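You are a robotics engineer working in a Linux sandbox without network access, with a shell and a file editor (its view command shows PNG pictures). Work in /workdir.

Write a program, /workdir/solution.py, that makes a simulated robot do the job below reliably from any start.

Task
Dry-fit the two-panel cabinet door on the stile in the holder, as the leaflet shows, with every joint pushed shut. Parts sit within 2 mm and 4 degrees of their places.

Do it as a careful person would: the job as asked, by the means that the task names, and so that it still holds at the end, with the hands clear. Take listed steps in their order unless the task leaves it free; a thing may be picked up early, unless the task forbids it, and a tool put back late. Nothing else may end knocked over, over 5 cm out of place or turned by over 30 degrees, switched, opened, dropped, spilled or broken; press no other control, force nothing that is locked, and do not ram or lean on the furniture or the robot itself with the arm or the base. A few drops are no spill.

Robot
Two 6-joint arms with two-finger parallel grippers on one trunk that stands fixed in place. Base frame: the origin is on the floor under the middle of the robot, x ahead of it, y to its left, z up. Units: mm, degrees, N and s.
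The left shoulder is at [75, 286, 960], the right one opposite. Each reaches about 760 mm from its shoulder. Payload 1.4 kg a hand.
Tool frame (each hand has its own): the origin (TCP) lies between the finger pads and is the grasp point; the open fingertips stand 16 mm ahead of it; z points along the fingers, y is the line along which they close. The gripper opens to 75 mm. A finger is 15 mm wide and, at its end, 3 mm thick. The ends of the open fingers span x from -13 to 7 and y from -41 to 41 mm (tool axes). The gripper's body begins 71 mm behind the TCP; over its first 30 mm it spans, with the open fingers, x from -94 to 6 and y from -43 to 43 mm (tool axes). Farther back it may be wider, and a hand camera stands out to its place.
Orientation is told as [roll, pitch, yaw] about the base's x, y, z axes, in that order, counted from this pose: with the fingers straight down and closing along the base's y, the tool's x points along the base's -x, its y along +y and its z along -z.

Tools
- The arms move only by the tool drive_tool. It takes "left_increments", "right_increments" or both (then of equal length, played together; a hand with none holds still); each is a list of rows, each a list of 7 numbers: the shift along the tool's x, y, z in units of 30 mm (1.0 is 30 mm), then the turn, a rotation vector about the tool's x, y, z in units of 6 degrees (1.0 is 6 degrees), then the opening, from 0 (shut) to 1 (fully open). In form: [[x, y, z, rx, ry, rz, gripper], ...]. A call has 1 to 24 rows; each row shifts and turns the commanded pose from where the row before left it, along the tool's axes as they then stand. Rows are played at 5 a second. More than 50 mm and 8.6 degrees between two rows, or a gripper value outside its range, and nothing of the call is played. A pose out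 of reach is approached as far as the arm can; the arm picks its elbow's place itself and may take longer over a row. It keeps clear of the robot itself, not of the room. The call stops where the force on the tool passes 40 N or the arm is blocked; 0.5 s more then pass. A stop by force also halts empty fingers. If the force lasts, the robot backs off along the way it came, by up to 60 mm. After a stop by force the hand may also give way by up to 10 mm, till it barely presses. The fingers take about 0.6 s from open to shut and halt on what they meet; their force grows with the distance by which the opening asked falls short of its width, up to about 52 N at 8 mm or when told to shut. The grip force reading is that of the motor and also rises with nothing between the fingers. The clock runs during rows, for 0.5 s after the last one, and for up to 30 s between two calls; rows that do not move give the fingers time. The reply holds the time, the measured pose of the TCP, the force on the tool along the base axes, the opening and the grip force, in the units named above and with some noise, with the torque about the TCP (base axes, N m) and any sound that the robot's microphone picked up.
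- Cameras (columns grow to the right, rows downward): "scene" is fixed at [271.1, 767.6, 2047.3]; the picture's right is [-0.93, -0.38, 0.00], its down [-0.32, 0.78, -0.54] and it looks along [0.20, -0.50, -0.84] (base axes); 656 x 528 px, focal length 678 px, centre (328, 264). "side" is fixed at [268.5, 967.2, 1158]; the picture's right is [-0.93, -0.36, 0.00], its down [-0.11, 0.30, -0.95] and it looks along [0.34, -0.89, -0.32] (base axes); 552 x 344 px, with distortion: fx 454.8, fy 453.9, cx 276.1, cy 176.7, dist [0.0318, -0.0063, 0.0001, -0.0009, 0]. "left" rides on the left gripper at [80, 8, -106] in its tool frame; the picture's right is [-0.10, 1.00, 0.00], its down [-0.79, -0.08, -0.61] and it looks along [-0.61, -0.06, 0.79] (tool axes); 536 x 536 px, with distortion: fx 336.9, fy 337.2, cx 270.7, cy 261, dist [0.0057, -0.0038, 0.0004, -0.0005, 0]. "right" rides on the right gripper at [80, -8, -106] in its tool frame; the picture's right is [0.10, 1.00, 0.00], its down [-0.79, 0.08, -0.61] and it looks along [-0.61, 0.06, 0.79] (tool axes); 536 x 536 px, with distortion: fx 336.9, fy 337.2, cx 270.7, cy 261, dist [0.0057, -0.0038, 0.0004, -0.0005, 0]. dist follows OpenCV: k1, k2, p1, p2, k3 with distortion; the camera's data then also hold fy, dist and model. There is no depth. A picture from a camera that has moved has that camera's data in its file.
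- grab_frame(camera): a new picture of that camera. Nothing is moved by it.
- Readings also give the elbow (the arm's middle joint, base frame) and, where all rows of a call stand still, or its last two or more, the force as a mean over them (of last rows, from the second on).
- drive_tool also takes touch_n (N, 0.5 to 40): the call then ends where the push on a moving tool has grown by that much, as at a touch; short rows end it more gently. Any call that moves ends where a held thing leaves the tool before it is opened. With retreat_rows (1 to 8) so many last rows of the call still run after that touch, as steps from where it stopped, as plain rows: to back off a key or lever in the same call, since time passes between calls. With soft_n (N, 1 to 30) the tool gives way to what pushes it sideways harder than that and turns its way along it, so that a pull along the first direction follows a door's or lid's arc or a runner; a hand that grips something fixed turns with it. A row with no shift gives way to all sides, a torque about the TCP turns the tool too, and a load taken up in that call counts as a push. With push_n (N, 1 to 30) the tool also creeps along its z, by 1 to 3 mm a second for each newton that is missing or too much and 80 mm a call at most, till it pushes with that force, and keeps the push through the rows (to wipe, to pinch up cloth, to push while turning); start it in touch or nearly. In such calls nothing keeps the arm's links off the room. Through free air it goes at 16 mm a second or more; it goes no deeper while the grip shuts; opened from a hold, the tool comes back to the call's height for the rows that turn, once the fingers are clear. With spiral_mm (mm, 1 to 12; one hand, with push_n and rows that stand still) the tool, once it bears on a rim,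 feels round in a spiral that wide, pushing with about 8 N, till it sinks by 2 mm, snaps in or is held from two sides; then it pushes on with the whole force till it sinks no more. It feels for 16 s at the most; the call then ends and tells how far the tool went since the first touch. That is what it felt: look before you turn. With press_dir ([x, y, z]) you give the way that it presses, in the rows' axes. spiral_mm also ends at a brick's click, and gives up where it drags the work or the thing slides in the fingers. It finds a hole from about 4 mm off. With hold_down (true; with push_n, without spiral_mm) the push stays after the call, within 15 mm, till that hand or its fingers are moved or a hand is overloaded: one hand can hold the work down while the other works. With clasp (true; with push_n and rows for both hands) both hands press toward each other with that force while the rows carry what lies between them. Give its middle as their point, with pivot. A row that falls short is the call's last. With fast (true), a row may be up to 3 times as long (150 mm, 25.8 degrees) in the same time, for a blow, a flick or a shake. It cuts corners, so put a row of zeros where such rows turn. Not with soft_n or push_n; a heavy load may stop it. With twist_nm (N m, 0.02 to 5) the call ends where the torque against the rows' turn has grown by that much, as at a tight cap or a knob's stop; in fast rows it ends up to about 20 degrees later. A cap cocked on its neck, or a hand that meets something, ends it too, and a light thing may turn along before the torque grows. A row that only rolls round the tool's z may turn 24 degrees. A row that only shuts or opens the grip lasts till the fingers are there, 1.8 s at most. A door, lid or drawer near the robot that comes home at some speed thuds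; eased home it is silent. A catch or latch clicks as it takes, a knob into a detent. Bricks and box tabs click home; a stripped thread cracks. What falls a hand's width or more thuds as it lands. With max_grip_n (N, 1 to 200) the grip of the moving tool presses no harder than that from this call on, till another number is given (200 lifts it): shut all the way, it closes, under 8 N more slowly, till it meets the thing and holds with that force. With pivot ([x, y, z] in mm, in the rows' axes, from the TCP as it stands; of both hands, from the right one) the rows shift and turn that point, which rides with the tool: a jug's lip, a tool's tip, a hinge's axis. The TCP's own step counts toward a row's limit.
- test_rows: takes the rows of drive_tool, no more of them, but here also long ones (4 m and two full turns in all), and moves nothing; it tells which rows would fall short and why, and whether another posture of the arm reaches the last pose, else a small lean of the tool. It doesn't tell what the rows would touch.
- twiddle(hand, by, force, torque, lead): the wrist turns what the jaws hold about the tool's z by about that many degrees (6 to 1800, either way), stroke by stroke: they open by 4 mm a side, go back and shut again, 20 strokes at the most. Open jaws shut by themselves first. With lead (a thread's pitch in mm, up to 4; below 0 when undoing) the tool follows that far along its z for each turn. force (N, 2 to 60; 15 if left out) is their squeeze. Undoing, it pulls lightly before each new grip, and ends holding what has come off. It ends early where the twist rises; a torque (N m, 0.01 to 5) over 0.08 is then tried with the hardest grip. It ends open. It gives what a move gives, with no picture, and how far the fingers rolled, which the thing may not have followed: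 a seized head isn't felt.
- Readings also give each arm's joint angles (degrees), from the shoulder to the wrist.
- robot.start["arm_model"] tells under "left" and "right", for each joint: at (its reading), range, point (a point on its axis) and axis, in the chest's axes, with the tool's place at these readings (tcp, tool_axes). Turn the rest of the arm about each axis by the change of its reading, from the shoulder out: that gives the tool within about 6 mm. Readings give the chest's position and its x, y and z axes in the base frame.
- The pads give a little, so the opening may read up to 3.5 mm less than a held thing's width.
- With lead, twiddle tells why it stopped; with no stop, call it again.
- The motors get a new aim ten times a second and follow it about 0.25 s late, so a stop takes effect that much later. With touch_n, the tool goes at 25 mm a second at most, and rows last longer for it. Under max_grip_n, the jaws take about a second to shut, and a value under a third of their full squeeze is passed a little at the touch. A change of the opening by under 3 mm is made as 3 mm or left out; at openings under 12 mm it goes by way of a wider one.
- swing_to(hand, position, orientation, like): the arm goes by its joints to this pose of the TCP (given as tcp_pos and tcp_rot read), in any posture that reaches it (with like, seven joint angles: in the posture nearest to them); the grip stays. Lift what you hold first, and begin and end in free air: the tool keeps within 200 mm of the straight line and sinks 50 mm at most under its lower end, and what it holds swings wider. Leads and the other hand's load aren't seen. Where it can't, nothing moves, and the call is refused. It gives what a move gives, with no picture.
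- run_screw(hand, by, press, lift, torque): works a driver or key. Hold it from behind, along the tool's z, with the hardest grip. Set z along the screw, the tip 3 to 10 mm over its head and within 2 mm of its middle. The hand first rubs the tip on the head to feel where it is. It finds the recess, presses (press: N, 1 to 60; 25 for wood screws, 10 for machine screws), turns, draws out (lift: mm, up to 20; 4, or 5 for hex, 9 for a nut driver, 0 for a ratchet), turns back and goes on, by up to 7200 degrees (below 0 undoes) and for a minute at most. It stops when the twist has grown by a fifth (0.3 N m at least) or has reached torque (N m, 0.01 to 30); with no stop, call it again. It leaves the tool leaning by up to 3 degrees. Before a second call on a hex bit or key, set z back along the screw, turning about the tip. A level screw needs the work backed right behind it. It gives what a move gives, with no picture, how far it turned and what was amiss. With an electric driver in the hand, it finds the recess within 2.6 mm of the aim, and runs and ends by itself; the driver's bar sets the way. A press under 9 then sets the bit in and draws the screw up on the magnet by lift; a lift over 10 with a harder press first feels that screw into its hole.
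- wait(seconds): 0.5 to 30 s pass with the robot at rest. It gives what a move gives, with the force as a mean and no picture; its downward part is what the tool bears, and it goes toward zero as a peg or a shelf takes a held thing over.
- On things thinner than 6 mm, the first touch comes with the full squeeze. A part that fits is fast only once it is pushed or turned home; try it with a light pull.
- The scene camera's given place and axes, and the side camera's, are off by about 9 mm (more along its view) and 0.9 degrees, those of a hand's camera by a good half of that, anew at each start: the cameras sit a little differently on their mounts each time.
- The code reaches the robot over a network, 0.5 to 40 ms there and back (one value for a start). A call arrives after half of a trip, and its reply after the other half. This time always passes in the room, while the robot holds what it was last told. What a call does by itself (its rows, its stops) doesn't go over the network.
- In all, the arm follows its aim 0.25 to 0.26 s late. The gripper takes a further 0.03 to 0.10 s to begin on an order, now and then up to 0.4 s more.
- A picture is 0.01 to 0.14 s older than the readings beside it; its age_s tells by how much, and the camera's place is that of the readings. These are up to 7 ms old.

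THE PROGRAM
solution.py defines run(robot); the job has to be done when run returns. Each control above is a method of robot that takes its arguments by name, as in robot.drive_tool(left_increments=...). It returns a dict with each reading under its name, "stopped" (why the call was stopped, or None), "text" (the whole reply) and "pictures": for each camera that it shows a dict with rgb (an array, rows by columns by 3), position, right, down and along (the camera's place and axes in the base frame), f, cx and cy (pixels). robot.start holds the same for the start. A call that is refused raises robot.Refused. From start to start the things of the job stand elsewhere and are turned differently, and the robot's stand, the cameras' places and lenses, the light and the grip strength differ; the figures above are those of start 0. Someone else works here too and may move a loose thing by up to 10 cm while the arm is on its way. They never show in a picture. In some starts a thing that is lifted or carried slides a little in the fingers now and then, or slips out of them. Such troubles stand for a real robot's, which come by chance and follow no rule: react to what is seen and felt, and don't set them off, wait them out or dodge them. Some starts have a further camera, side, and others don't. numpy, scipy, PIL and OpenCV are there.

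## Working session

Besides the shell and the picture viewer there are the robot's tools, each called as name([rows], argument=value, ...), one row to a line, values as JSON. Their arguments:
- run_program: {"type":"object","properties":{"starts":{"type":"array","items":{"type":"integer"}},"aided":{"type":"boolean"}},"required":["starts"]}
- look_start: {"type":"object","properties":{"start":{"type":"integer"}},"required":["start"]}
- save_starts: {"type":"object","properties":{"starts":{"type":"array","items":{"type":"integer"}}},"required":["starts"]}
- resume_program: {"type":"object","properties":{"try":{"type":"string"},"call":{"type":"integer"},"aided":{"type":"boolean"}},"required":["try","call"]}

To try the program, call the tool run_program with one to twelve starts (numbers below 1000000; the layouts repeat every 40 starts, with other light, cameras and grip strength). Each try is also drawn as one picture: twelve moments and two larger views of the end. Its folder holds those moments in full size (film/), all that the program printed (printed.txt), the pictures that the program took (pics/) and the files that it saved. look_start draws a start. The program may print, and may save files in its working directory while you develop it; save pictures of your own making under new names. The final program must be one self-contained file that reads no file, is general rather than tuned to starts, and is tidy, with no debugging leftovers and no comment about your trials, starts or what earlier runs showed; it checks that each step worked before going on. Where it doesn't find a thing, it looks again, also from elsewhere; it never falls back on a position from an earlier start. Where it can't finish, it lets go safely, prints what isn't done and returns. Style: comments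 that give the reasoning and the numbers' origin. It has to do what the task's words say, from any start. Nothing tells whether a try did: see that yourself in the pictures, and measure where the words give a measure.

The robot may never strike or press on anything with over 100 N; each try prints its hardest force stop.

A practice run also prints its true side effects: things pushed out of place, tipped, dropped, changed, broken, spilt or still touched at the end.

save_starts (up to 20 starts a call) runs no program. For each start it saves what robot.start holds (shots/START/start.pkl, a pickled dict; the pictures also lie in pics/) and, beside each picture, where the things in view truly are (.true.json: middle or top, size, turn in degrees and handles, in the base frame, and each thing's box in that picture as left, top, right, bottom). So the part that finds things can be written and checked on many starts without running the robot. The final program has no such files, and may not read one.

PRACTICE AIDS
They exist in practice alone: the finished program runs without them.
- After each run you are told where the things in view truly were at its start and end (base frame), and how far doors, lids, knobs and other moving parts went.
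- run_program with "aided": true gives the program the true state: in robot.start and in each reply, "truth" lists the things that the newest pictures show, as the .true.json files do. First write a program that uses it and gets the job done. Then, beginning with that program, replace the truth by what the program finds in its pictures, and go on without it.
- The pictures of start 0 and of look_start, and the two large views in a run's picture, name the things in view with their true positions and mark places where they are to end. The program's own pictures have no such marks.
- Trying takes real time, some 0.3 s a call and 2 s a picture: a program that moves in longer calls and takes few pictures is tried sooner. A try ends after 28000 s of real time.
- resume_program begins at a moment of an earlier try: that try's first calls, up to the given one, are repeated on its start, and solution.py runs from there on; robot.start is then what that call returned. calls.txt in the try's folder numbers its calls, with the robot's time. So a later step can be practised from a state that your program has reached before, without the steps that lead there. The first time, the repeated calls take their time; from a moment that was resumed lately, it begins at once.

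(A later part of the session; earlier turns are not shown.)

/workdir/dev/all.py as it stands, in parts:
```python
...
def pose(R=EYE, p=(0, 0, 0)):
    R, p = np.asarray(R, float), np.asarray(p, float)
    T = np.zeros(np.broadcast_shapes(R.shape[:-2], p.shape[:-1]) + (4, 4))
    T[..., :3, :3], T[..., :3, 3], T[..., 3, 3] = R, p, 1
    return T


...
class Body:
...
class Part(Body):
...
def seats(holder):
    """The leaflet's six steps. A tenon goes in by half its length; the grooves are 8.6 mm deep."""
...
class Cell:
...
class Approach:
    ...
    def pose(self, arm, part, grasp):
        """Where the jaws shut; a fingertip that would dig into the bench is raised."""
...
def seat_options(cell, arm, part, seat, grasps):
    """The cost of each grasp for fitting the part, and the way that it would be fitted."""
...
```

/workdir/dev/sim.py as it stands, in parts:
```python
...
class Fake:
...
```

```bash
cd /workdir && W=150 ./ev 80 | awk -F'[][]' '($2>=452 && $2<=560) || ($2>=700 && $2<=830)' | grep -v "still\|groove\|] look\|] above\|] rub\|] dab\|] cant\|MOVED\|pinch"; echo; W=150 ./ev 96 | awk -F'[][]' '($2>=620 && $2<=715)' | grep -v "still\|groove\|] look\|] above\|] rub\|] dab\|] cant"; echo;  W=150 ./ev 97 | awk -F'[][]' '($2>=1290 && $2<=1370) || ($2>=1465 && $2<=1740)' | grep -v "still\|groove\|] look\|] above\|] dab\|] cant\|MOVED\|pinch"
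```

```text
[452] seated middle rail [1.6 -0.6 -0. 1.6 -1.4 -0.] []
[452] true -0.03883854643648732 [([646.0, -61.0, 862.0], -92.0, 180)]
[452] ===== right rail
[457] SETBACK no grasp gets the rail into its seat
[459] ===== right rail
[460] plan 2.2 left [0. 10.6 46.8 80.2 -80.2 61.5] {'lean': 0, 'slant': 0, 'spare': 20, 'cost': 0.0} None
[472] lifted True [579.2 186.1 781.3] [-0. -1. 0.] [-1. 0. 0.] [([561.0, 185.0, 781.0], -91.0, 90)]
[472] plan 1.7 left [0.1 10. 46.1 80.2 -80.9 62.] None None
[488] plan 0.3 right [0.2 -7.9 -6.3 -35.4 -35.2 -85.] None (np.float64(-0.0), 0)
[498] down [0.2 0.8 18.1 0.2 0.9 18.2] [-0.4 -0.8 0.]
[502] entered [-0.3 0.9 4.8 -0.3 0.8 5.] [2.7 0.3 0.6] []
[504] push 16 [0.4 1.3 -0.6 0.4 1.2 -0.5] [-7.4 -1.7 0.5] give 7.3
[506] seen [-0.7 0.4 -0. -0.7 0.4 -0.] [-0.3 0. -0.2 0.1 0.2 0.1] []
[511] seated right rail [-0.4 0.3 0.2 -0.4 0.5 0.1] []
[511] true 0.16889635224553956 [([646.0, -218.0, 862.0], 90.0, 180)]
[511] ===== right panel
[516] drag 1.65 right 0 [54.9 0. 31.4 133.8 0. -120.4] -52.5 [-22.5 -45.7 0.4 -0. 0. -46.4]
[530] SETBACK the jaws did not close on the panel
[538] ===== right panel
[542] drag 1.23 right 0 [54.9 0. 31.4 133.8 0. -120.4] -52.5 [-29.1 -41.6 0.3 0. -0. -43.6]
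[553] drive_tool ['stopped in row 1 (right hand): the held thing left the tool; the commanded pose is now the measured one']
[553] SETBACK the right arm was stopped: stopped in row 1 (right hand): the held thing left the tool; the commanded pose is now the measured one
[560] ===== right panel
[713] press left 0 3 give 8.4 pitch 90 sunk 3.5 [-0.1 -0. 16.1 -0.1 -0. 15.] [-4.3 0.9 0.1] [1.4 -0.2]
[717] press left 0 5 give 8.6 pitch 90 sunk 3.2 [-0.3 -0. 15.3 -0.4 -0.1 10.] [-5.3 6.8 0.4] [0.3 -0.5]
[720] seated left panel [-0.4 0.7 12. -0.5 -2. 8.1] [0.8 -0.3]
[737] press left 0 3 give 8.5 pitch 90 sunk 2.4 [-0.3 0. 8.2 -0.4 0. 2.8] [-1.8 4.9 5.4] [1.4 -0.]
[741] press left 0 5 give 8.6 pitch 90 sunk 0.0 [-0.3 0. 8. -0.4 0. 2.6] [-1.5 5. 5.6] [2. -0.]
[745] press left 0 8 give 8.8 pitch 90 sunk 0.5 [-0.3 0. 7. -0.5 0. 1.] [-1.6 5.6 6.8] [2.8 0.2]
[748] seated left panel [0.1 0.5 7.8 0.1 -1.3 6.] [2.9 -0.]
[767] press left 0 3 give 8.5 pitch 90 sunk 0.7 [-0.1 -0. 10.5 -0.1 -0. 8.8] [-1. 1.6 0.] [3.7 -0.2]
[771] press left 0 5 give 8.7 pitch 90 sunk 0.0 [0.1 0. 8.4 0.1 0. 9.2] [-0.3 -1. 1.3] [3.2 -0.1]
[772] righted -4.079554610267564
[776] press left 0 8 give 9.0 pitch 90 sunk 0.0 [0. -0. 9. 0. -0. 9.5] [0.6 -0.6 0.6] [3.5 -0.3]
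[779] seated left panel [-2.6 0.1 8.8 -2.6 -0.8 9.5] [3.3 -0.4]
[799] press left 0 3 give 8.4 pitch 90 sunk 0.2 [0. -0. 9.3 0. -0. 9.6] [-1.7 -0.3 0.] [3.7 -0.3]
[803] press left 0 5 give 8.5 pitch 90 sunk 0.0 [0. -0. 8.8 0. -0. 9.4] [-1.2 -0.7 1.1] [4. 0.2]
[804] righted -4.920226995992834
[808] press left 0 8 give 8.9 pitch 90 sunk 0.0 [0.1 -0. 8.5 0.1 -0. 9.7] [-0.5 -0.9 1.] [3.2 0.]
[811] seated left panel [-0. 0.4 9.8 -0. -1.3 9.3] [3.5 -0.3]
[811] true 9.819517703794077 [([647.0, 26.0, 869.0], -86.0, 1)]
[811] SETBACK the left panel is jammed
[817] ===== left panel
[818] draw near left [664.6 19.5 942.2] [664.3 20.3 942.2] 60.0 [663.3 19.6 870. 1.2 -0.6 -61.1]

[629] entered [-0.3 0.1 132.5 -0.3 0.5 131.8] [-3.3 -2. -0.8] [-0.3 -0.1]
[630] slid [-0.6 0.9 126.6 -0.6 1.2 126.1] [0.3 -0.5 0.8]
[631] slid [-0. 0.6 119.8 -0. 0.9 119.3] [0.9 -0.3 -0.2]
[632] slid [-0.3 0.7 102.2 -0.3 1.1 102.] [0.1 0.9 0.1]
[636] followed [-31.5 6.3 25.5 1.3 1.4 -13.9 -21.4 -20.9 -20.1 -20.9 -26.3 -27.2 -32.8 -34. -31.6] [-0.3 -0.2 8.8 -0.4 -0.2 4.2]
[638] seated left panel [-0.4 -0.2 9.7 -0.6 -0.3 2.4] [-0.1 -0.]
[655] seated left panel [-0.1 -1.2 9.6 -0.2 0.3 3.5] [-0.5 0.3]
[671] seated left panel [-0.3 -0.8 9.7 -0.4 -0. 4.1] [-0.5 0.2]
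[687] seated left panel [-0.1 -0.8 9.7 -0.2 -0. 4.9] [-0.5 0.1]
[703] seated left panel [-0.6 -1.2 9.4 -0.6 -0.1 5.1] [-0.8 -0.]
[703] true 9.444475038971134 [([498.0, 71.0, 867.0], -91.0, 2)]
[703] SETBACK the left panel is jammed
[711] ===== left panel

[1316] entered [0.6 -0.3 138.5 0.6 0.8 136.5] [2.3 1.1 2.2] [0.6 0.7]
[1344] entered [-1.2 1.7 135.3 -1.2 0.5 134.4] [0.2 -1.2 -0.5] [0.7 0.8]
[1347] drive_tool ['heard: thud']
[1349] stood up 25 18.890211957033888 [-1. 0.9 -0.4 -0.1 -0.3 -0.1]
[1352] followed [-37.5 -5.4 1.8 -10.4 -0.4 -1.4 -14.4 -22.2 -31.7 -35.8 -36. -39.1 -40.5 -43.8 -47.1 -49.8 -52.7 -52.8 -57.4] [-0. -0. 5.1 -0. -0. 4.8
[1360] SETBACK the panel is not in its seat
[1366] ===== left panel
[1465] SETBACK not found: panel
[1469] ===== left panel
[1560] plan 3.0 right [61.5 0. 58. 127.3 0. -127.3] {'lean': 0, 'slant': 0, 'spare': 20, 'cost': 0.0} (np.float64(28.0), 133)
[1571] lifted True [755.7 -239.6 854.8] [-0.6 -0.8 0.] [0.1 -0. 1.] [([763.0, -218.0, 857.0], -127.0, 6)]
[1571] plan 2.5 right [60.2 0.1 58.3 125.7 0.1 -128.8] None (np.float64(28.0), 133)
[1600] entered [-1.4 1.2 136.1 -1.4 1.4 135.6] [-1.3 0.2 2.3] [0.6 0.8]
[1605] stood up 25 18.890211957033888 [1.3 2.4 1.6 -0.1 -0.2 -0.2]
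[1608] followed [-43.5 6.8 7.6 -7.8 -4.4 -4.1 -9.8 -22.9 -31.2 -34.1 -37.4 -38.6 -41.7 -44. -46.1 -50. -50.8 -56.1 -49.6] [0.1 0.1 2.1 0.1 0. 3.8]
[1610] seated left panel [0.1 -0. 2. 0.1 -0.3 3.5] [0.4 0.3]
[1626] press left 0 3 give 8.2 pitch 90 sunk 0.4 [-0. 0. 1.7 -0. 0. 1.1] [0.4 0.4 0.6] [0.4 0.4]
[1630] press left 0 5 give 8.3 pitch 90 sunk 0.0 [-0. 0. 1.7 -0. 0. 1.2] [0.4 0.5 0.7] [0.4 0.4]
[1634] press left 0 8 give 8.3 pitch 90 sunk 0.3 [-0. -0. 1.8 -0. -0. 1.3] [-1.4 -0.4 0.2] [-0.1 -0.]
[1637] seated left panel [0.1 0.2 1.5 0.1 -0.1 1.4] [-0.1 -0.1]
[1637] true 1.4610991939587024 [([647.0, 170.0, 861.0], -90.0, 0)]
[1637] ===== right panel
[1642] SETBACK no grasp gets the panel into its seat
[1644] ===== right panel
[1730] SETBACK not found: panel
[1734] ===== right panel
```

```bash
cd /workdir/dev && cat > t41.py <<'E'
from sim import *
cell=Cell(Fake(0)); cell.missing=[]
for hx,hy in [(497,-110),(497,-10),(547,-110),(547,-10),(547,90),(597,-110),(597,-60),(597,-10),(597,40),(597,90),(647,-60),(647,-10),(647,40),(647,90)]:
    cell.holder=Body('holder',HOLDER,pose(rz(-90),(hx,hy,774.5))); cell.bodies=[cell.holder]; cell.door=[]; cell.seats=seats(cell.holder)
    out=''
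    for s in cell.seats[:9]:
        part=Part('rail' if 'rail' in s.name else 'x',s.kind,s.T)
        if s.kind is PANEL_KIND:
            ways=s.ways; out+=f'\n   {s.name:12s}'
            for arm in cell.arms:
                res=[]
                for w in ways:
                    s.ways=[(w[0],w[1],0)]
                    c,_=seat_options(cell,arm,part,s,PANEL_KIND.grasps)
                    if np.isfinite(c.min()): res.append('%d/%d:%.1f'%(w[0],w[1],c.min()))
                out+=f' {arm.name[0]}: {" ".join(res[:4]):52s}'
        s.part=part; cell.bodies.append(part); cell.door.append(part)
    print(hx,hy,out)
E
python3 t41.py
```

```text
497 -110 
   right panel  l: 0/20:0.0 0/50:0.0 0/80:0.0 0/100:0.0                 r: 0/133:1.7 3/133:0.9 6/133:0.4 10/133:0.0            
   left panel   l: 0/20:0.0 0/50:0.0 0/80:0.0 0/100:0.0                 r: 0/50:0.3 0/80:0.1 0/100:0.1 0/133:0.0               
497 -10 
   right panel  l: 0/20:0.1 0/50:0.0 0/80:0.0 0/100:0.0                 r: 0/20:1.1 0/50:0.2 0/80:0.2 0/100:0.1                
   left panel   l: 0/20:0.4 0/50:0.1 0/80:0.1 0/100:0.0                 r: 0/80:0.3 0/100:0.0 0/133:0.0 3/133:0.0              
547 -110 
   right panel  l: 0/20:0.3 0/50:0.0 0/80:0.0 0/100:0.0                 r: 10/133:0.6 14/133:0.0 18/133:0.0 23/133:0.0         
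   left panel   l: 0/20:0.8 0/50:0.8 0/80:0.3 0/100:0.3                 r: 0/80:0.7 0/100:0.5 0/133:0.3 3/133:0.0              
547 -10 
   right panel  l: 0/20:0.2 0/50:0.2 0/80:0.2 0/100:0.2                 r: 0/80:1.2 0/100:0.8 0/133:0.5 3/133:0.1              
   left panel   l: 0/50:1.3 0/80:0.8 0/100:0.5 0/133:0.4                r: 0/133:0.3 3/133:0.3 6/133:0.0 10/133:0.0            
547 90 
   left panel   l: 6/133:1.1 10/133:0.2 14/133:0.0 18/133:0.0           r: 0/20:0.2 0/50:0.0 0/80:0.0 0/100:0.0                
   right panel  l: 0/80:0.9 0/100:0.7 0/133:0.3 3/133:0.1               r: 0/20:1.1 0/50:1.1 0/80:0.3 0/100:0.3                
597 -110 
   right panel  l: 0/100:1.5 0/133:1.3 3/133:1.1 6/133:0.8              r: 18/133:0.8 23/133:0.0 28/133:0.0                    
   left panel   l: 0/20:1.7 0/50:1.2 0/80:1.0 0/100:1.0                 r: 3/133:2.2 6/133:1.4 10/133:0.5 14/133:0.3           
597 -60 
   right panel  l: 0/20:1.6 0/50:0.6 0/80:0.4 0/100:0.2                 r: 14/133:1.2 18/133:0.3 23/133:0.0 28/133:0.0         
   left panel   l: 0/133:2.0 3/133:1.4 6/133:0.8 10/133:0.3             r: 0/133:1.6 3/133:1.2 6/133:0.9 10/133:0.8            
597 -10 
   right panel  l: 0/20:1.0 0/50:0.7 0/80:0.6 0/100:0.6                 r: 10/133:1.5 14/133:0.6 18/133:0.1 23/133:0.0         
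   left panel   l: 6/133:1.9 10/133:0.9 14/133:0.3 18/133:0.0           r: 0/133:0.8 3/133:0.8 6/133:0.6 10/133:0.3            
597 40 
   left panel   l: 14/133:0.9 18/133:0.2 23/133:0.0 28/133:0.0          r: 0/20:1.0 0/50:0.4 0/80:0.4 0/100:0.4                
   right panel  l: 0/133:1.3 3/133:1.2 6/133:0.7 10/133:0.6             r: 3/133:1.8 6/133:1.1 10/133:0.4 14/133:0.2           
597 90 
   left panel   l: 18/133:0.6 23/133:0.0 28/133:0.0                     r: 0/50:1.5 0/80:1.1 0/100:0.8 0/133:0.7               
   right panel  l: 3/133:1.4 6/133:1.3 10/133:0.5 14/133:0.3            r: 0/50:1.3 0/80:1.3 0/100:1.3 0/133:1.3               
647 -60 
   right panel  l: 14/133:1.6 18/133:0.8 23/133:0.3 28/133:0.0          r: 28/133:0.1                                          
   left panel   l: 14/133:1.5 18/133:1.4 23/133:0.5 28/133:0.0          r: 14/133:1.7 18/133:0.8 23/133:0.6 28/133:0.0         
647 -10 
   right panel  l: 10/133:1.2 14/133:0.9 18/133:0.5 23/133:0.2          r: 23/133:1.1 28/133:0.1                               
   left panel   l: 23/133:0.8 28/133:0.1                                r: 10/133:1.2 14/133:0.8 18/133:0.7 23/133:0.2         
647 40 
   left panel   l: 23/133:1.7 28/133:0.0                                r: 14/133:1.1 18/133:0.5 23/133:0.2 28/133:0.0         
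   right panel  l: 10/133:1.3 14/133:1.3 18/133:0.7 23/133:0.4          r: 23/133:0.6 28/133:0.1                               
647 90 
   left panel   l: 28/133:0.1                                           r: 23/133:0.7 28/133:0.1                               
   right panel  l: 18/133:1.2 23/133:0.5 28/133:0.0                     r: 6/133:1.7 14/133:1.1 18/133:0.9 23/133:0.5          
```

```bash
cd /workdir && W=150 ./trc 80 | awk -F'[][]' '($2>=652 && $2<=705)' | grep -v "still\|groove\|] above\|MOVED\|pinch\|examine\|] ev \|show" | cut -c1-140
```

```text
[652] look L153 ['left', 'right'] True sup 0.77/582 | panel 0.74/74 [0. 0. -0.2 -0.1 -0.2 0.] | stile 0.76/515 [-0. -0. -0. 0.1 0. -0.] | ra
[652] seated right panel [0.1 0.2 0.8 0.1 -0.3 1.1] [-0.2 -0.4]
[652] true 1.1419823255401411 [([647.0, -141.0, 861.0], -90.0, 0)]
[652] ===== left panel
[657] plan 3.4 right [61.4 0. 59.8 135.8 0. -118.1] {'lean': 0, 'slant': 0, 'spare': 20, 'cost': 0.0} (np.float64(18.0), 133)
[661] look L155 ['right'] True sup 0.87/113 | stand 0.83/89 [-1.1 0.3 0. -0. 0. 0.4] | panel 0.83/89 [0. -0. 0. 0.1 -0. 0.] cam 0.7/0.2 0.7s
[663] look L156 ['right'] True sup 0.84/104 | stand 0.82/91 [0. 0.4 -0. -0. 0. -0.] | panel 0.82/91 [-0.1 -0. -0. -0. -0. -0.] cam 0.2/0.0 0
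[668] clamped 5.0 [1. 0. 0.3 0. 0.1 0.]
[670] look L157 ['right'] True sup 0.79/75 | panel 0.79/75 [-0.4 -0.2 0.3 -0. -0.5 -0.3] cam 0.0/0.0 0.7s
[670] lifted True [782.3 -337.1 855.9] [-0.7 -0.7 0.] [0.1 -0.1 1.] [([768.0, -332.0, 855.0], -135.0, 6)]
[670] plan 3.0 right [61.6 -0.2 58.4 136.3 -0.4 -117.3] None (np.float64(18.0), 133)
[676] look L158 ['left', 'right'] True sup 0.77/684 | panel 0.77/172 [-0.9 -0.1 0.1 -0. 0.3 -0.1] | stile 0.78/447 [0.1 0.1 0. -0.1 -0. -0.]
[676] line 7 [-2.1 0.2 7.5 -1.8 0.2 8.5]
[681] look L159 ['left', 'right'] True sup 0.75/686 | panel 0.72/184 [-0.2 -0.1 0.2 -0. 0.1 -0.] | stile 0.77/438 [0.1 0. 0. -0.1 -0. -0.] |
[681] line 4 [-0.3 0.6 2.1 -0.6 0.6 2.1]
[681] cant [1. -0.2 0.3 -0.5 -0.2 0.3]
[684] dab 0 [0.9 0.4 1.4] [0.9 0.1 0.1]
[686] dab 0 [1. 1.8 1.4] [-3.3 -0.7 -0.9]
[688] look L160 ['left', 'right'] True sup 0.76/658 | panel 0.73/167 [-0.5 -0. -0.1 -0. 0.1 -0.1] | stile 0.78/426 [0.1 0. 0. -0.1 -0. -0.] 
[688] entered [-0.7 1.6 133.9 -0.7 1.8 133.2] [-3.3 -0.7 -0.9] [-0.2 0.2]
[692] stood up 15 15.971935859784825 [1.1 0.5 0.3 -0.1 0.2 0.2]
[695] look L161 ['left', 'right'] True sup 0.57/523 | stile 0.55/452 [-0.1 0. 0. -0.1 -0. -0.1] | rail 0.60/100 [-0.1 0.1 0. -0.9 0. -1.8] |
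[695] followed [-38.4 -5.7 1.4 8. 10.6 5.2 -1.8 -9.6 -9.7 -17.2 -23.2 -20.3 -28.1 -30.6 -35.1 -39.9 -46.2 -52.5 -59.8] [0. 0.2 21.9 0. 0.2 2
[697] look L162 ['left', 'right'] True sup 0.62/442 | panel 0.58/57 [0. 0.1 0.2 0.5 -0.1 0.1] | stile 0.61/378 [-0.1 0.1 -0. -0.1 -0. -0.] |
[697] seated left panel [0.1 0.6 22. 0.1 -0.5 22.4] [-1.5 -0.1]
[702] look L163 ['left', 'right'] True sup 0.60/503 | panel 0.57/105 [0. -1.4 -3.4 -3.9 3.4 0.1] | stile 0.58/441 [0.2 0.1 -0. -0.1 0. 0.] |
```

```bash
cd /workdir && ./mo 80 160 162 -s 0.75
```

```text
(no output)
```

View /workdir/dev/m.png

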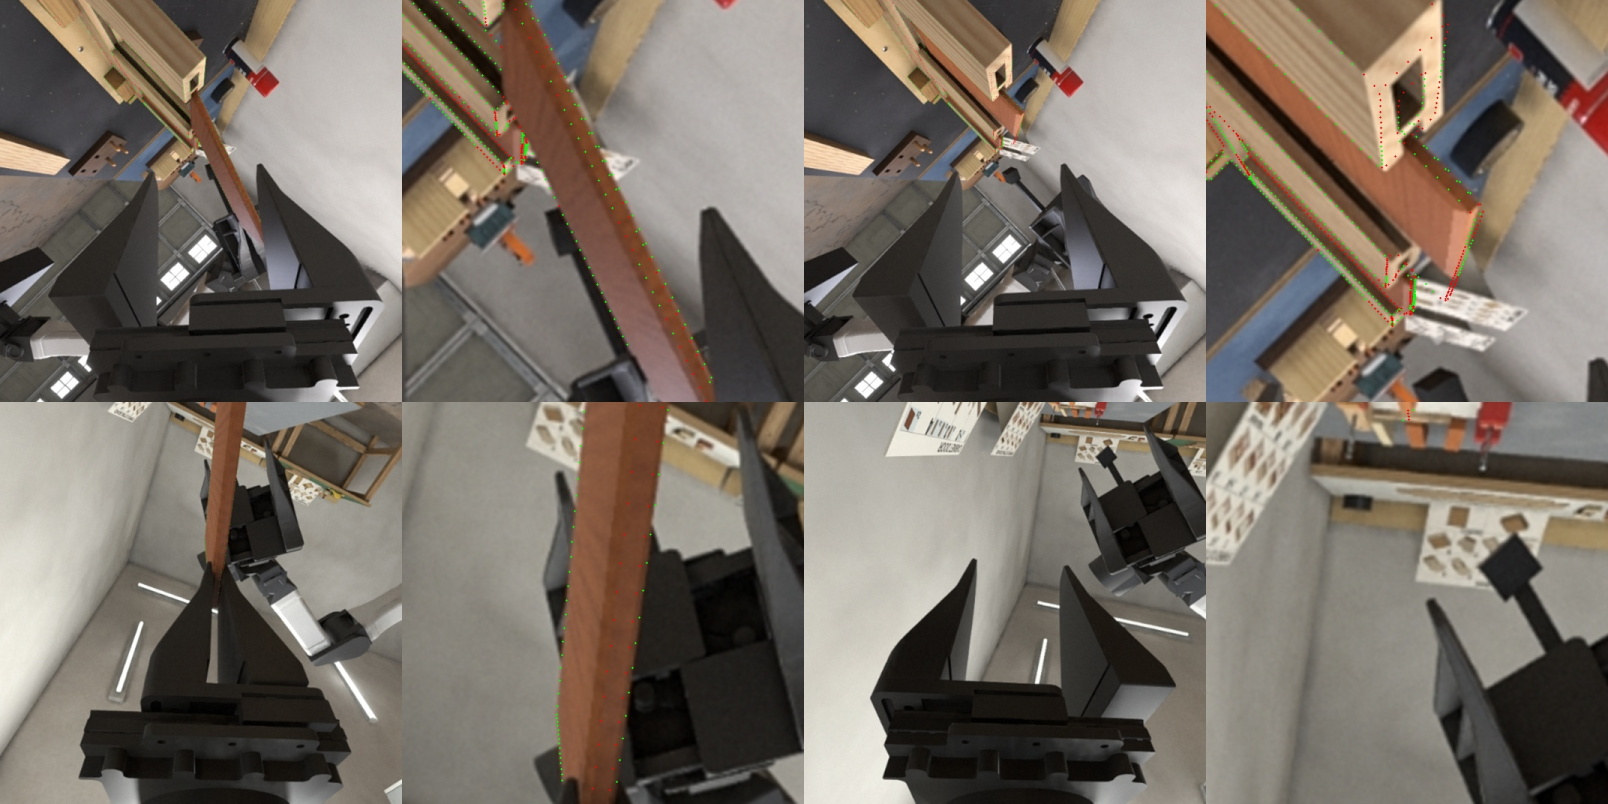

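```bash
cd /workdir && W=150 ./trc 96 | awk -F'[][]' '($2>=703 && $2<=730)' | cut -c1-140 | head -20; cat dev/ed.py
```

```text
[703] look L151 ['left', 'right'] True sup 0.76/920 | panel 0.90/71 [-0.1 -0. -0. 0. -0.1 0.] | stile 0.75/665 [0.3 -0.1 -0.1 -0.1 -0. -0.] 
[703] seated left panel [-0.6 -1.2 9.4 -0.6 -0.1 5.1] [-0.8 -0.]
[703] true 9.444475038971134 [([498.0, 71.0, 867.0], -91.0, 2)]
[703] PRINT setback: the left panel is jammed
[703] SETBACK the left panel is jammed
[711] ===== left panel
[712] still panel 0.23 1.0
[712] find panel 0.34 [580.4 107.4 812.2 -0. -0. -98.2]
[715] look L152 ['left'] True sup 0.67/564 cam 1.3/0.2 0.2s
[715] find panel 0.25 [497.2 65. 860.4 -0.4 0.3 -90.5]
[717] look L153 ['left'] True sup 0.73/717 cam 1.3/0.2 0.2s
[717] find panel 0.44 [740.1 -22.9 812. 0. -0. -6.9]
[719] look L154 ['left'] True sup 0.74/325 cam 1.1/0.2 0.1s
[719] find panel 0.27 [732.9 32.3 812. 0. 0. -42.6]
[721] look L155 ['left'] False sup 0.01/9 cam 0.0/0.0 0.1s
[721] find panel 0.08 [657.8 552.8 812.2 0. -0. 178.9]
[726] look L156 ['right'] True sup 0.72/385 cam 1.2/0.4 0.1s
[726] find panel 0.55 [599.5 -86.9 812.1 -0. -0.1 -98.8]
[728] look L157 ['right'] True sup 0.66/373 cam 1.0/0.2 0.2s
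[728] ev -21 margin 10.9 [60.5 3. 72.]
def sub(path,a,b,n=1):
    path='/workdir/src/'+[f for f in __import__('os').listdir('/workdir/src') if f.startswith(path+'_')][0]
    s=open(path).read(); assert a in s,(path,a); open(path,'w').write(s.replace(a,b) if n==0 else s.replace(a,b,n))
def cut(path,start,end,new):
    """replace from `start` up to (not including) `end` (None: end of file)"""
    path='/workdir/src/'+[f for f in __import__('os').listdir('/workdir/src') if f.startswith(path+'_')][0]
    s=open(path).read(); i=s.index(start); j=s.index(end,i+1) if end else len(s); open(path,'w').write(s[:i]+new+s[j:])
```

```bash
cd /workdir; wc -l src/*; cat src/f_parts.py
```

```text
     8 src/0_header.txt
    99 src/a_geometry.py
   181 src/b_shapes.py
   248 src/c_vision.py
   159 src/d_hand.py
   289 src/e_arm.py
   204 src/f_parts.py
   387 src/g_cell.py
   230 src/h_plan.py
   364 src/i_skills.py
   429 src/j_fitting.py
   416 src/k_finding.py
   143 src/l_job.py
  3157 total


# ---------------------------------------------------------------------------
# The parts: how they can be gripped, and where they go
# ---------------------------------------------------------------------------

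HALF_TURNS = [pose(R) for R in (EYE, rz(180), rx(180), ry(180))]
TWIST = HALF_TURNS[3]                   # takes the groove of a stile or end rail to its other side


def grips(closing, points, approaches, beyond, cost=0.0):
    """Tool poses that close along a part's axis, with the tips `beyond` mm past a point."""
    return [(pose(np.column_stack([np.cross(y, z), y, z]), p + (beyond - 16) * z), closing, cost)
            for p in np.array(points, float) for z in approaches
            for y in (EYE[closing], -EYE[closing])]


def fan(middle, axis, angles):
    return turn(axis, np.array(angles)) @ middle


class Kind:
    """`flips` leave the part the same; the grasps are given once and repeated for every flip."""

    def __init__(self, shape, weight, flips, grasps, lift=32):
        self.shape, self.weight, self.flips = shape, weight, np.array(flips)
        self.lift, self.lopsided = lift, len(flips) < 4
        radius = shape.half[1]
        x, z = grid(*[np.linspace(radius - h, h - radius, int(np.ceil(h / 9)) + 1)
                      for h in shape.half[::2]])
        self.balls, self.radii = np.column_stack([x, 0 * x, z]), np.full(len(x), radius)
        rows = {tuple((flip @ T).round(1).ravel() + 0.0): (flip @ T, 2 * shape.half[axis], cost)
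                for flip in HALF_TURNS for T, axis, cost in grasps}
        T, width, cost = map(np.array, zip(*rows.values()))
        palm = hand_centres(T, width)[:, ~FINGER_BALLS]
        free = box_gaps(palm, HAND_BALLS[~FINGER_BALLS, 3], np.eye(4), shape.half).min(1) > 5
        self.grasps = Grasps(T[free], width[free], cost[free], self.way_out(T[free]))

    def way_out(self, grasps):
        """How far a hand has to draw back from a grasp till even shut fingers are 12 mm clear."""
        steps = np.arange(24, 130, 6)
        fingers = hand_centres(grasps[..., None, :, :] @ shift(z=-steps), 0)[..., FINGER_BALLS, :]
        gaps = box_gaps(fingers, HAND_BALLS[FINGER_BALLS, 3], np.eye(4), self.shape.half).min(-1)
        return steps[(gaps > 12).argmax(-1)]

    def flip_between(self, a, b, within):
        """The flip that turns pose a into pose b, to within so many degrees, or None."""
        return next((flip for flip in self.flips if norm(log6(inv(a @ flip) @ b)[3:]) < within), None)


class Grasps:
    def __init__(self, T, width, cost, back):
        self.T, self.width, self.cost, self.back = T, width, cost, back
        self.approach = np.maximum(back, 42)    # from this far back the part is looked at

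    def __getitem__(self, index):
        return Grasps(self.T[index], self.width[index], self.cost[index], self.back[index])


def rail_grasps():
    """Across the width the fingers cross the grooves; along them they could slip in."""
    return (grips(0, [(0, 0, z) for z in (0, 22, 44)], fan(Y, 0, range(-60, 61, 15)), 5)
            + grips(1, [(0, 0, z) for z in (0, 25, 50)], fan(-Z, 1, range(0, 151, 30)), 3, 0.1))


# Weights are those of pine, beech and plywood of these sizes.
TENON_KIND = Kind(TENON, 0.04, HALF_TURNS,
                  grips(0, [(0, 0, 10.5)], fan(-Z, 0, (0, 20, 35, 45, 52, 60, 70, 80, 90)), 6.5)
                  + grips(0, [(0, 0, 10.5)], fan(-Z, 0, (60, 75, 90, 105, 120)), 1.0, 1.0)
                  + grips(1, [(0, 0, 10.5)], fan(-Z, 1, (0, 25, 50, 75)), 4.5, 0.2))
NARROW_KIND = Kind(NARROW_RAIL, 0.5, HALF_TURNS[::2], rail_grasps())
WIDE_KIND = Kind(WIDE_RAIL, 0.6, HALF_TURNS, rail_grasps())
STILE_KIND = Kind(STILE, 1.5, HALF_TURNS[:2], [
    grasp for x in (0, 32, 60) for grasp in
    grips(1, [(x, 0, 8)], fan(-Z, 1, range(-60, 61, 15)), 2, x / 150)
    + (grips(2, [(x, 0, 0)], fan(Y, 2, range(-60, 61, 15)), 5, x / 150) if x else [])],
    45)
PANEL_KIND = Kind(PANEL, 0.6, HALF_TURNS,
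                  grips(1, [(x, 0, 60) for x in (0, 24, 48)], fan(-Z, 1, range(-60, 61, 20)), 3)
                  + grips(1, [(x, 0, z) for x in (48.5, 25) for z in (0, 30, 58)],
                          fan(-X, 1, (-60, -40, -20, -8, 0, 8, 20, 40, 60)), 3), 40)


class Part(Body):
    shape = property(lambda self: self.kind.shape)      # a closer look may change a rail's kind

    def __init__(self, name, kind, T=np.eye(4), carrier=None):
        self.name, self.kind, self.T, self.carrier, self.examined = name, kind, T, carrier, False
        self.jammed = False             # in its seat, so that it has to come out again
        self.home = carrier and (carrier, inv(carrier.T) @ T)       # its place in its tray


def kit():
    """All that is to be found on the bench, in groups that move as one."""
    def tray(name, shape, part, kind, places):
        body = Body(name, shape, shift(z=TABLE + shape.half[2]))
        return [body] + [Part(part, kind, shift(x, y, TABLE + z), body) for x, y, z in places]

    return [[Body("leaflet", LEAFLET, shift(z=TABLE))],
            tray("stand", STAND, "panel", PANEL_KIND, [(0, -28, 78), (0, 28, 78)]),
            tray("block", BLOCK, "tenon", TENON_KIND, zip(*grid((-32.5, 32.5), (-50, 0, 50), [25]))),
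            *([Part(name, kind)] for name, kind in [("stile", STILE_KIND), ("rail", NARROW_KIND)] * 2
              + [("rail", WIDE_KIND)])]


def upward(T):
    """The pose, turned over about its x axis if need be so that its z axis points up."""
    return T if T[2, 2] > 0 else T @ HALF_TURNS[2]


class Seat:
    """A part's place on its base. It goes in straight down, and meets its mates `entry` mm above.

    Each of its `ways` is an angle by which the part may lean toward the robot (where the arm
    does not reach otherwise), a height at which the hand lets go, and the cost of that. `joints`
    are the places along it where it is a push fit, and `pushes` the forces that the grip passes
    on. A part for a long, blunt slot comes in tilted by `wedge` degrees, one edge first. The seat
    sways with its `rails`, which can lean by 7 degrees and swivel by 4 on their tenons.
    """

    def __init__(self, name, kind, base, offset, entry, ways, joints=(), pushes=(), wedge=0,
                 rails=()):
        self.name, self.kind, self.base, self.offset = name, kind, base, offset
        self.entry, self.ways, self.joints = entry, ways, joints
        self.pushes, self.wedge, self.rails = pushes, wedge, rails
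        self.part = None

    @property
    def upright(self):
        return (self.base.part if isinstance(self.base, Seat) else self.base).T @ self.offset

    @property
    def T(self):
        if not self.rails:
            return self.upright
        ideal, actual, weights = [], [], np.tile((5, 5, 1), len(self.rails))
        for rail in self.rails:
            groove = 19 * np.sign((inv(rail.offset) @ self.offset)[0, 3]) * (self.kind is PANEL_KIND)
            points = np.array([(-6, 0, 65), (6, 0, 65), (0, 0, -65)]) + groove * X
            ideal += [*apply(rail.upright, points)]
            actual += [*apply(rail.part.T, points) - rail.gaps(rail.part.T) * Z]
        a, b = (np.average(points, 0, weights) for points in (ideal, actual))
        R = Rotation.align_vectors(actual - b, ideal - a, weights)[0].as_matrix()
        return pose(R, b - R @ a) @ self.upright

    def flip(self, part):
        """How a part that is at least started into this seat is turned in it, or else None."""
        misses, play = self.misses(part.T), (9 if self.wedge else 4, 4)
        if part.kind is self.kind and not part.jammed and (np.abs(misses[:, :2]) < play).all() and (
                -4 < misses[:, 2].max() < self.entry - 1):
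            return self.kind.flip_between(self.T, part.T, 12)

    def snap(self, T):
        """The pose nearest to T that the seat allows: only height and a little tilt are free."""
        place, half = self.T, self.kind.shape.half
        if self.gaps(T).max() < 0.5:
            return place
        # The play is about half a millimetre at the mouth; a long part tilts by its joints' gaps.
        off = log6(inv(place) @ T)
        loose = 0.6 / max(self.entry - abs(off[2]), 8) / DEG
        tilt = np.clip(off[3:5], -loose, loose)
        tilt[1] = off[4] if half[0] > 50 else tilt[1]
        foot = Z * (8 - half[2]) * np.sign(place[2, 2])
        return place @ shift(z=off[2]) @ about(foot, rx(tilt[0]) @ ry(tilt[1]))

    def gaps(self, T):
        """How far each joint stands open; of a loose fit, how far each end stands proud."""
        ends = self.kind.shape.half[0] * np.array([-1, 1])
        return np.interp(self.joints or ends, ends, self.misses(T)[:, 2])

    def misses(self, T):
        """How far each end of the lower edge of a part at T is off: along, across and up."""
        half = self.kind.shape.half
        off = inv(upward(self.T)) @ T
        ends = np.array([(s * half[0], 0, -half[2]) for s in (-1, 1)])
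        return apply(off, ends * np.sign(np.diag(off)[:3])) - ends


def seats(holder):
    """The leaflet's six steps. A tenon goes in by half its length; the grooves are 8.6 mm deep."""
    def tenons(name, z, rails):
        return [Seat(f"{name} {place} tenon", TENON_KIND, stile, shift(x, 0, z), 19.5,
                     [(0, 0, 0), (0, 6, 0.8)], [0], (14, 22), rails=rails[i:i + 1])
                for i, (place, x) in enumerate(places)]

    places = list(zip(("left", "middle", "right"), MORTISES))
    # The slot's 0.8 mm of play take a stile that leans by less than 16 degrees; else it topples.
    stile = Seat("lower stile", STILE_KIND, holder, np.eye(4), 30, pushes=(4, 4, 5), wedge=8,
                 ways=[(0, 0, 0)] + [(sign * lean, hold, 0.3 + (lean / 10) ** 2) for sign in (1, -1)
                                     for lean, hold in ((4, 21), (8, 23), (11, 24))])
    rails = [Seat(f"{place} rail", NARROW_KIND if x else WIDE_KIND, stile,
                  pose(rz(180 * (x > 0)), (x, 0, 87.5)), 19.5, [(0, 0, 0)], [0], (16, 26, 34))
             for place, x in places]
    # Once in its grooves a panel slides on by its own weight. A leaning one would bind in them, so
    # where the arm reaches no other way, it is only set into their mouth and stood up from there.
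    ways = ([(0, hold, hold / 150) for hold in (20, 50, 80, 100)]
            + [(lean, 133, 1.0 + lean / 20) for lean in (0, 3, 6, 10, 14, 18, 23, 28)])
    panels = [Seat(f"{place} panel", PANEL_KIND, stile, shift(x, 0, 86), 138.6, ways, rails=rails[i:i + 2])
              for i, (place, x) in enumerate(zip(("left", "right"), BAYS))]
    # The panel farther to the side goes first, as the hand's camera then hangs into the other bay.
    panels.sort(key=lambda seat: -abs(apply(holder.T, seat.offset[:3, 3])[1]))
    top = Seat("upper stile", STILE_KIND, stile, pose(rx(180), (0, 0, 175)), 19.5,
               [(0, 0, 0), (0, 9, 0.2), (0, 14, 0.5), (0, 17, 0.9)], MORTISES, (16,), rails=rails)
    return [stile, *tenons("lower", 22.5, []), *rails, *panels, *tenons("upper", 152.5, rails), top]
```

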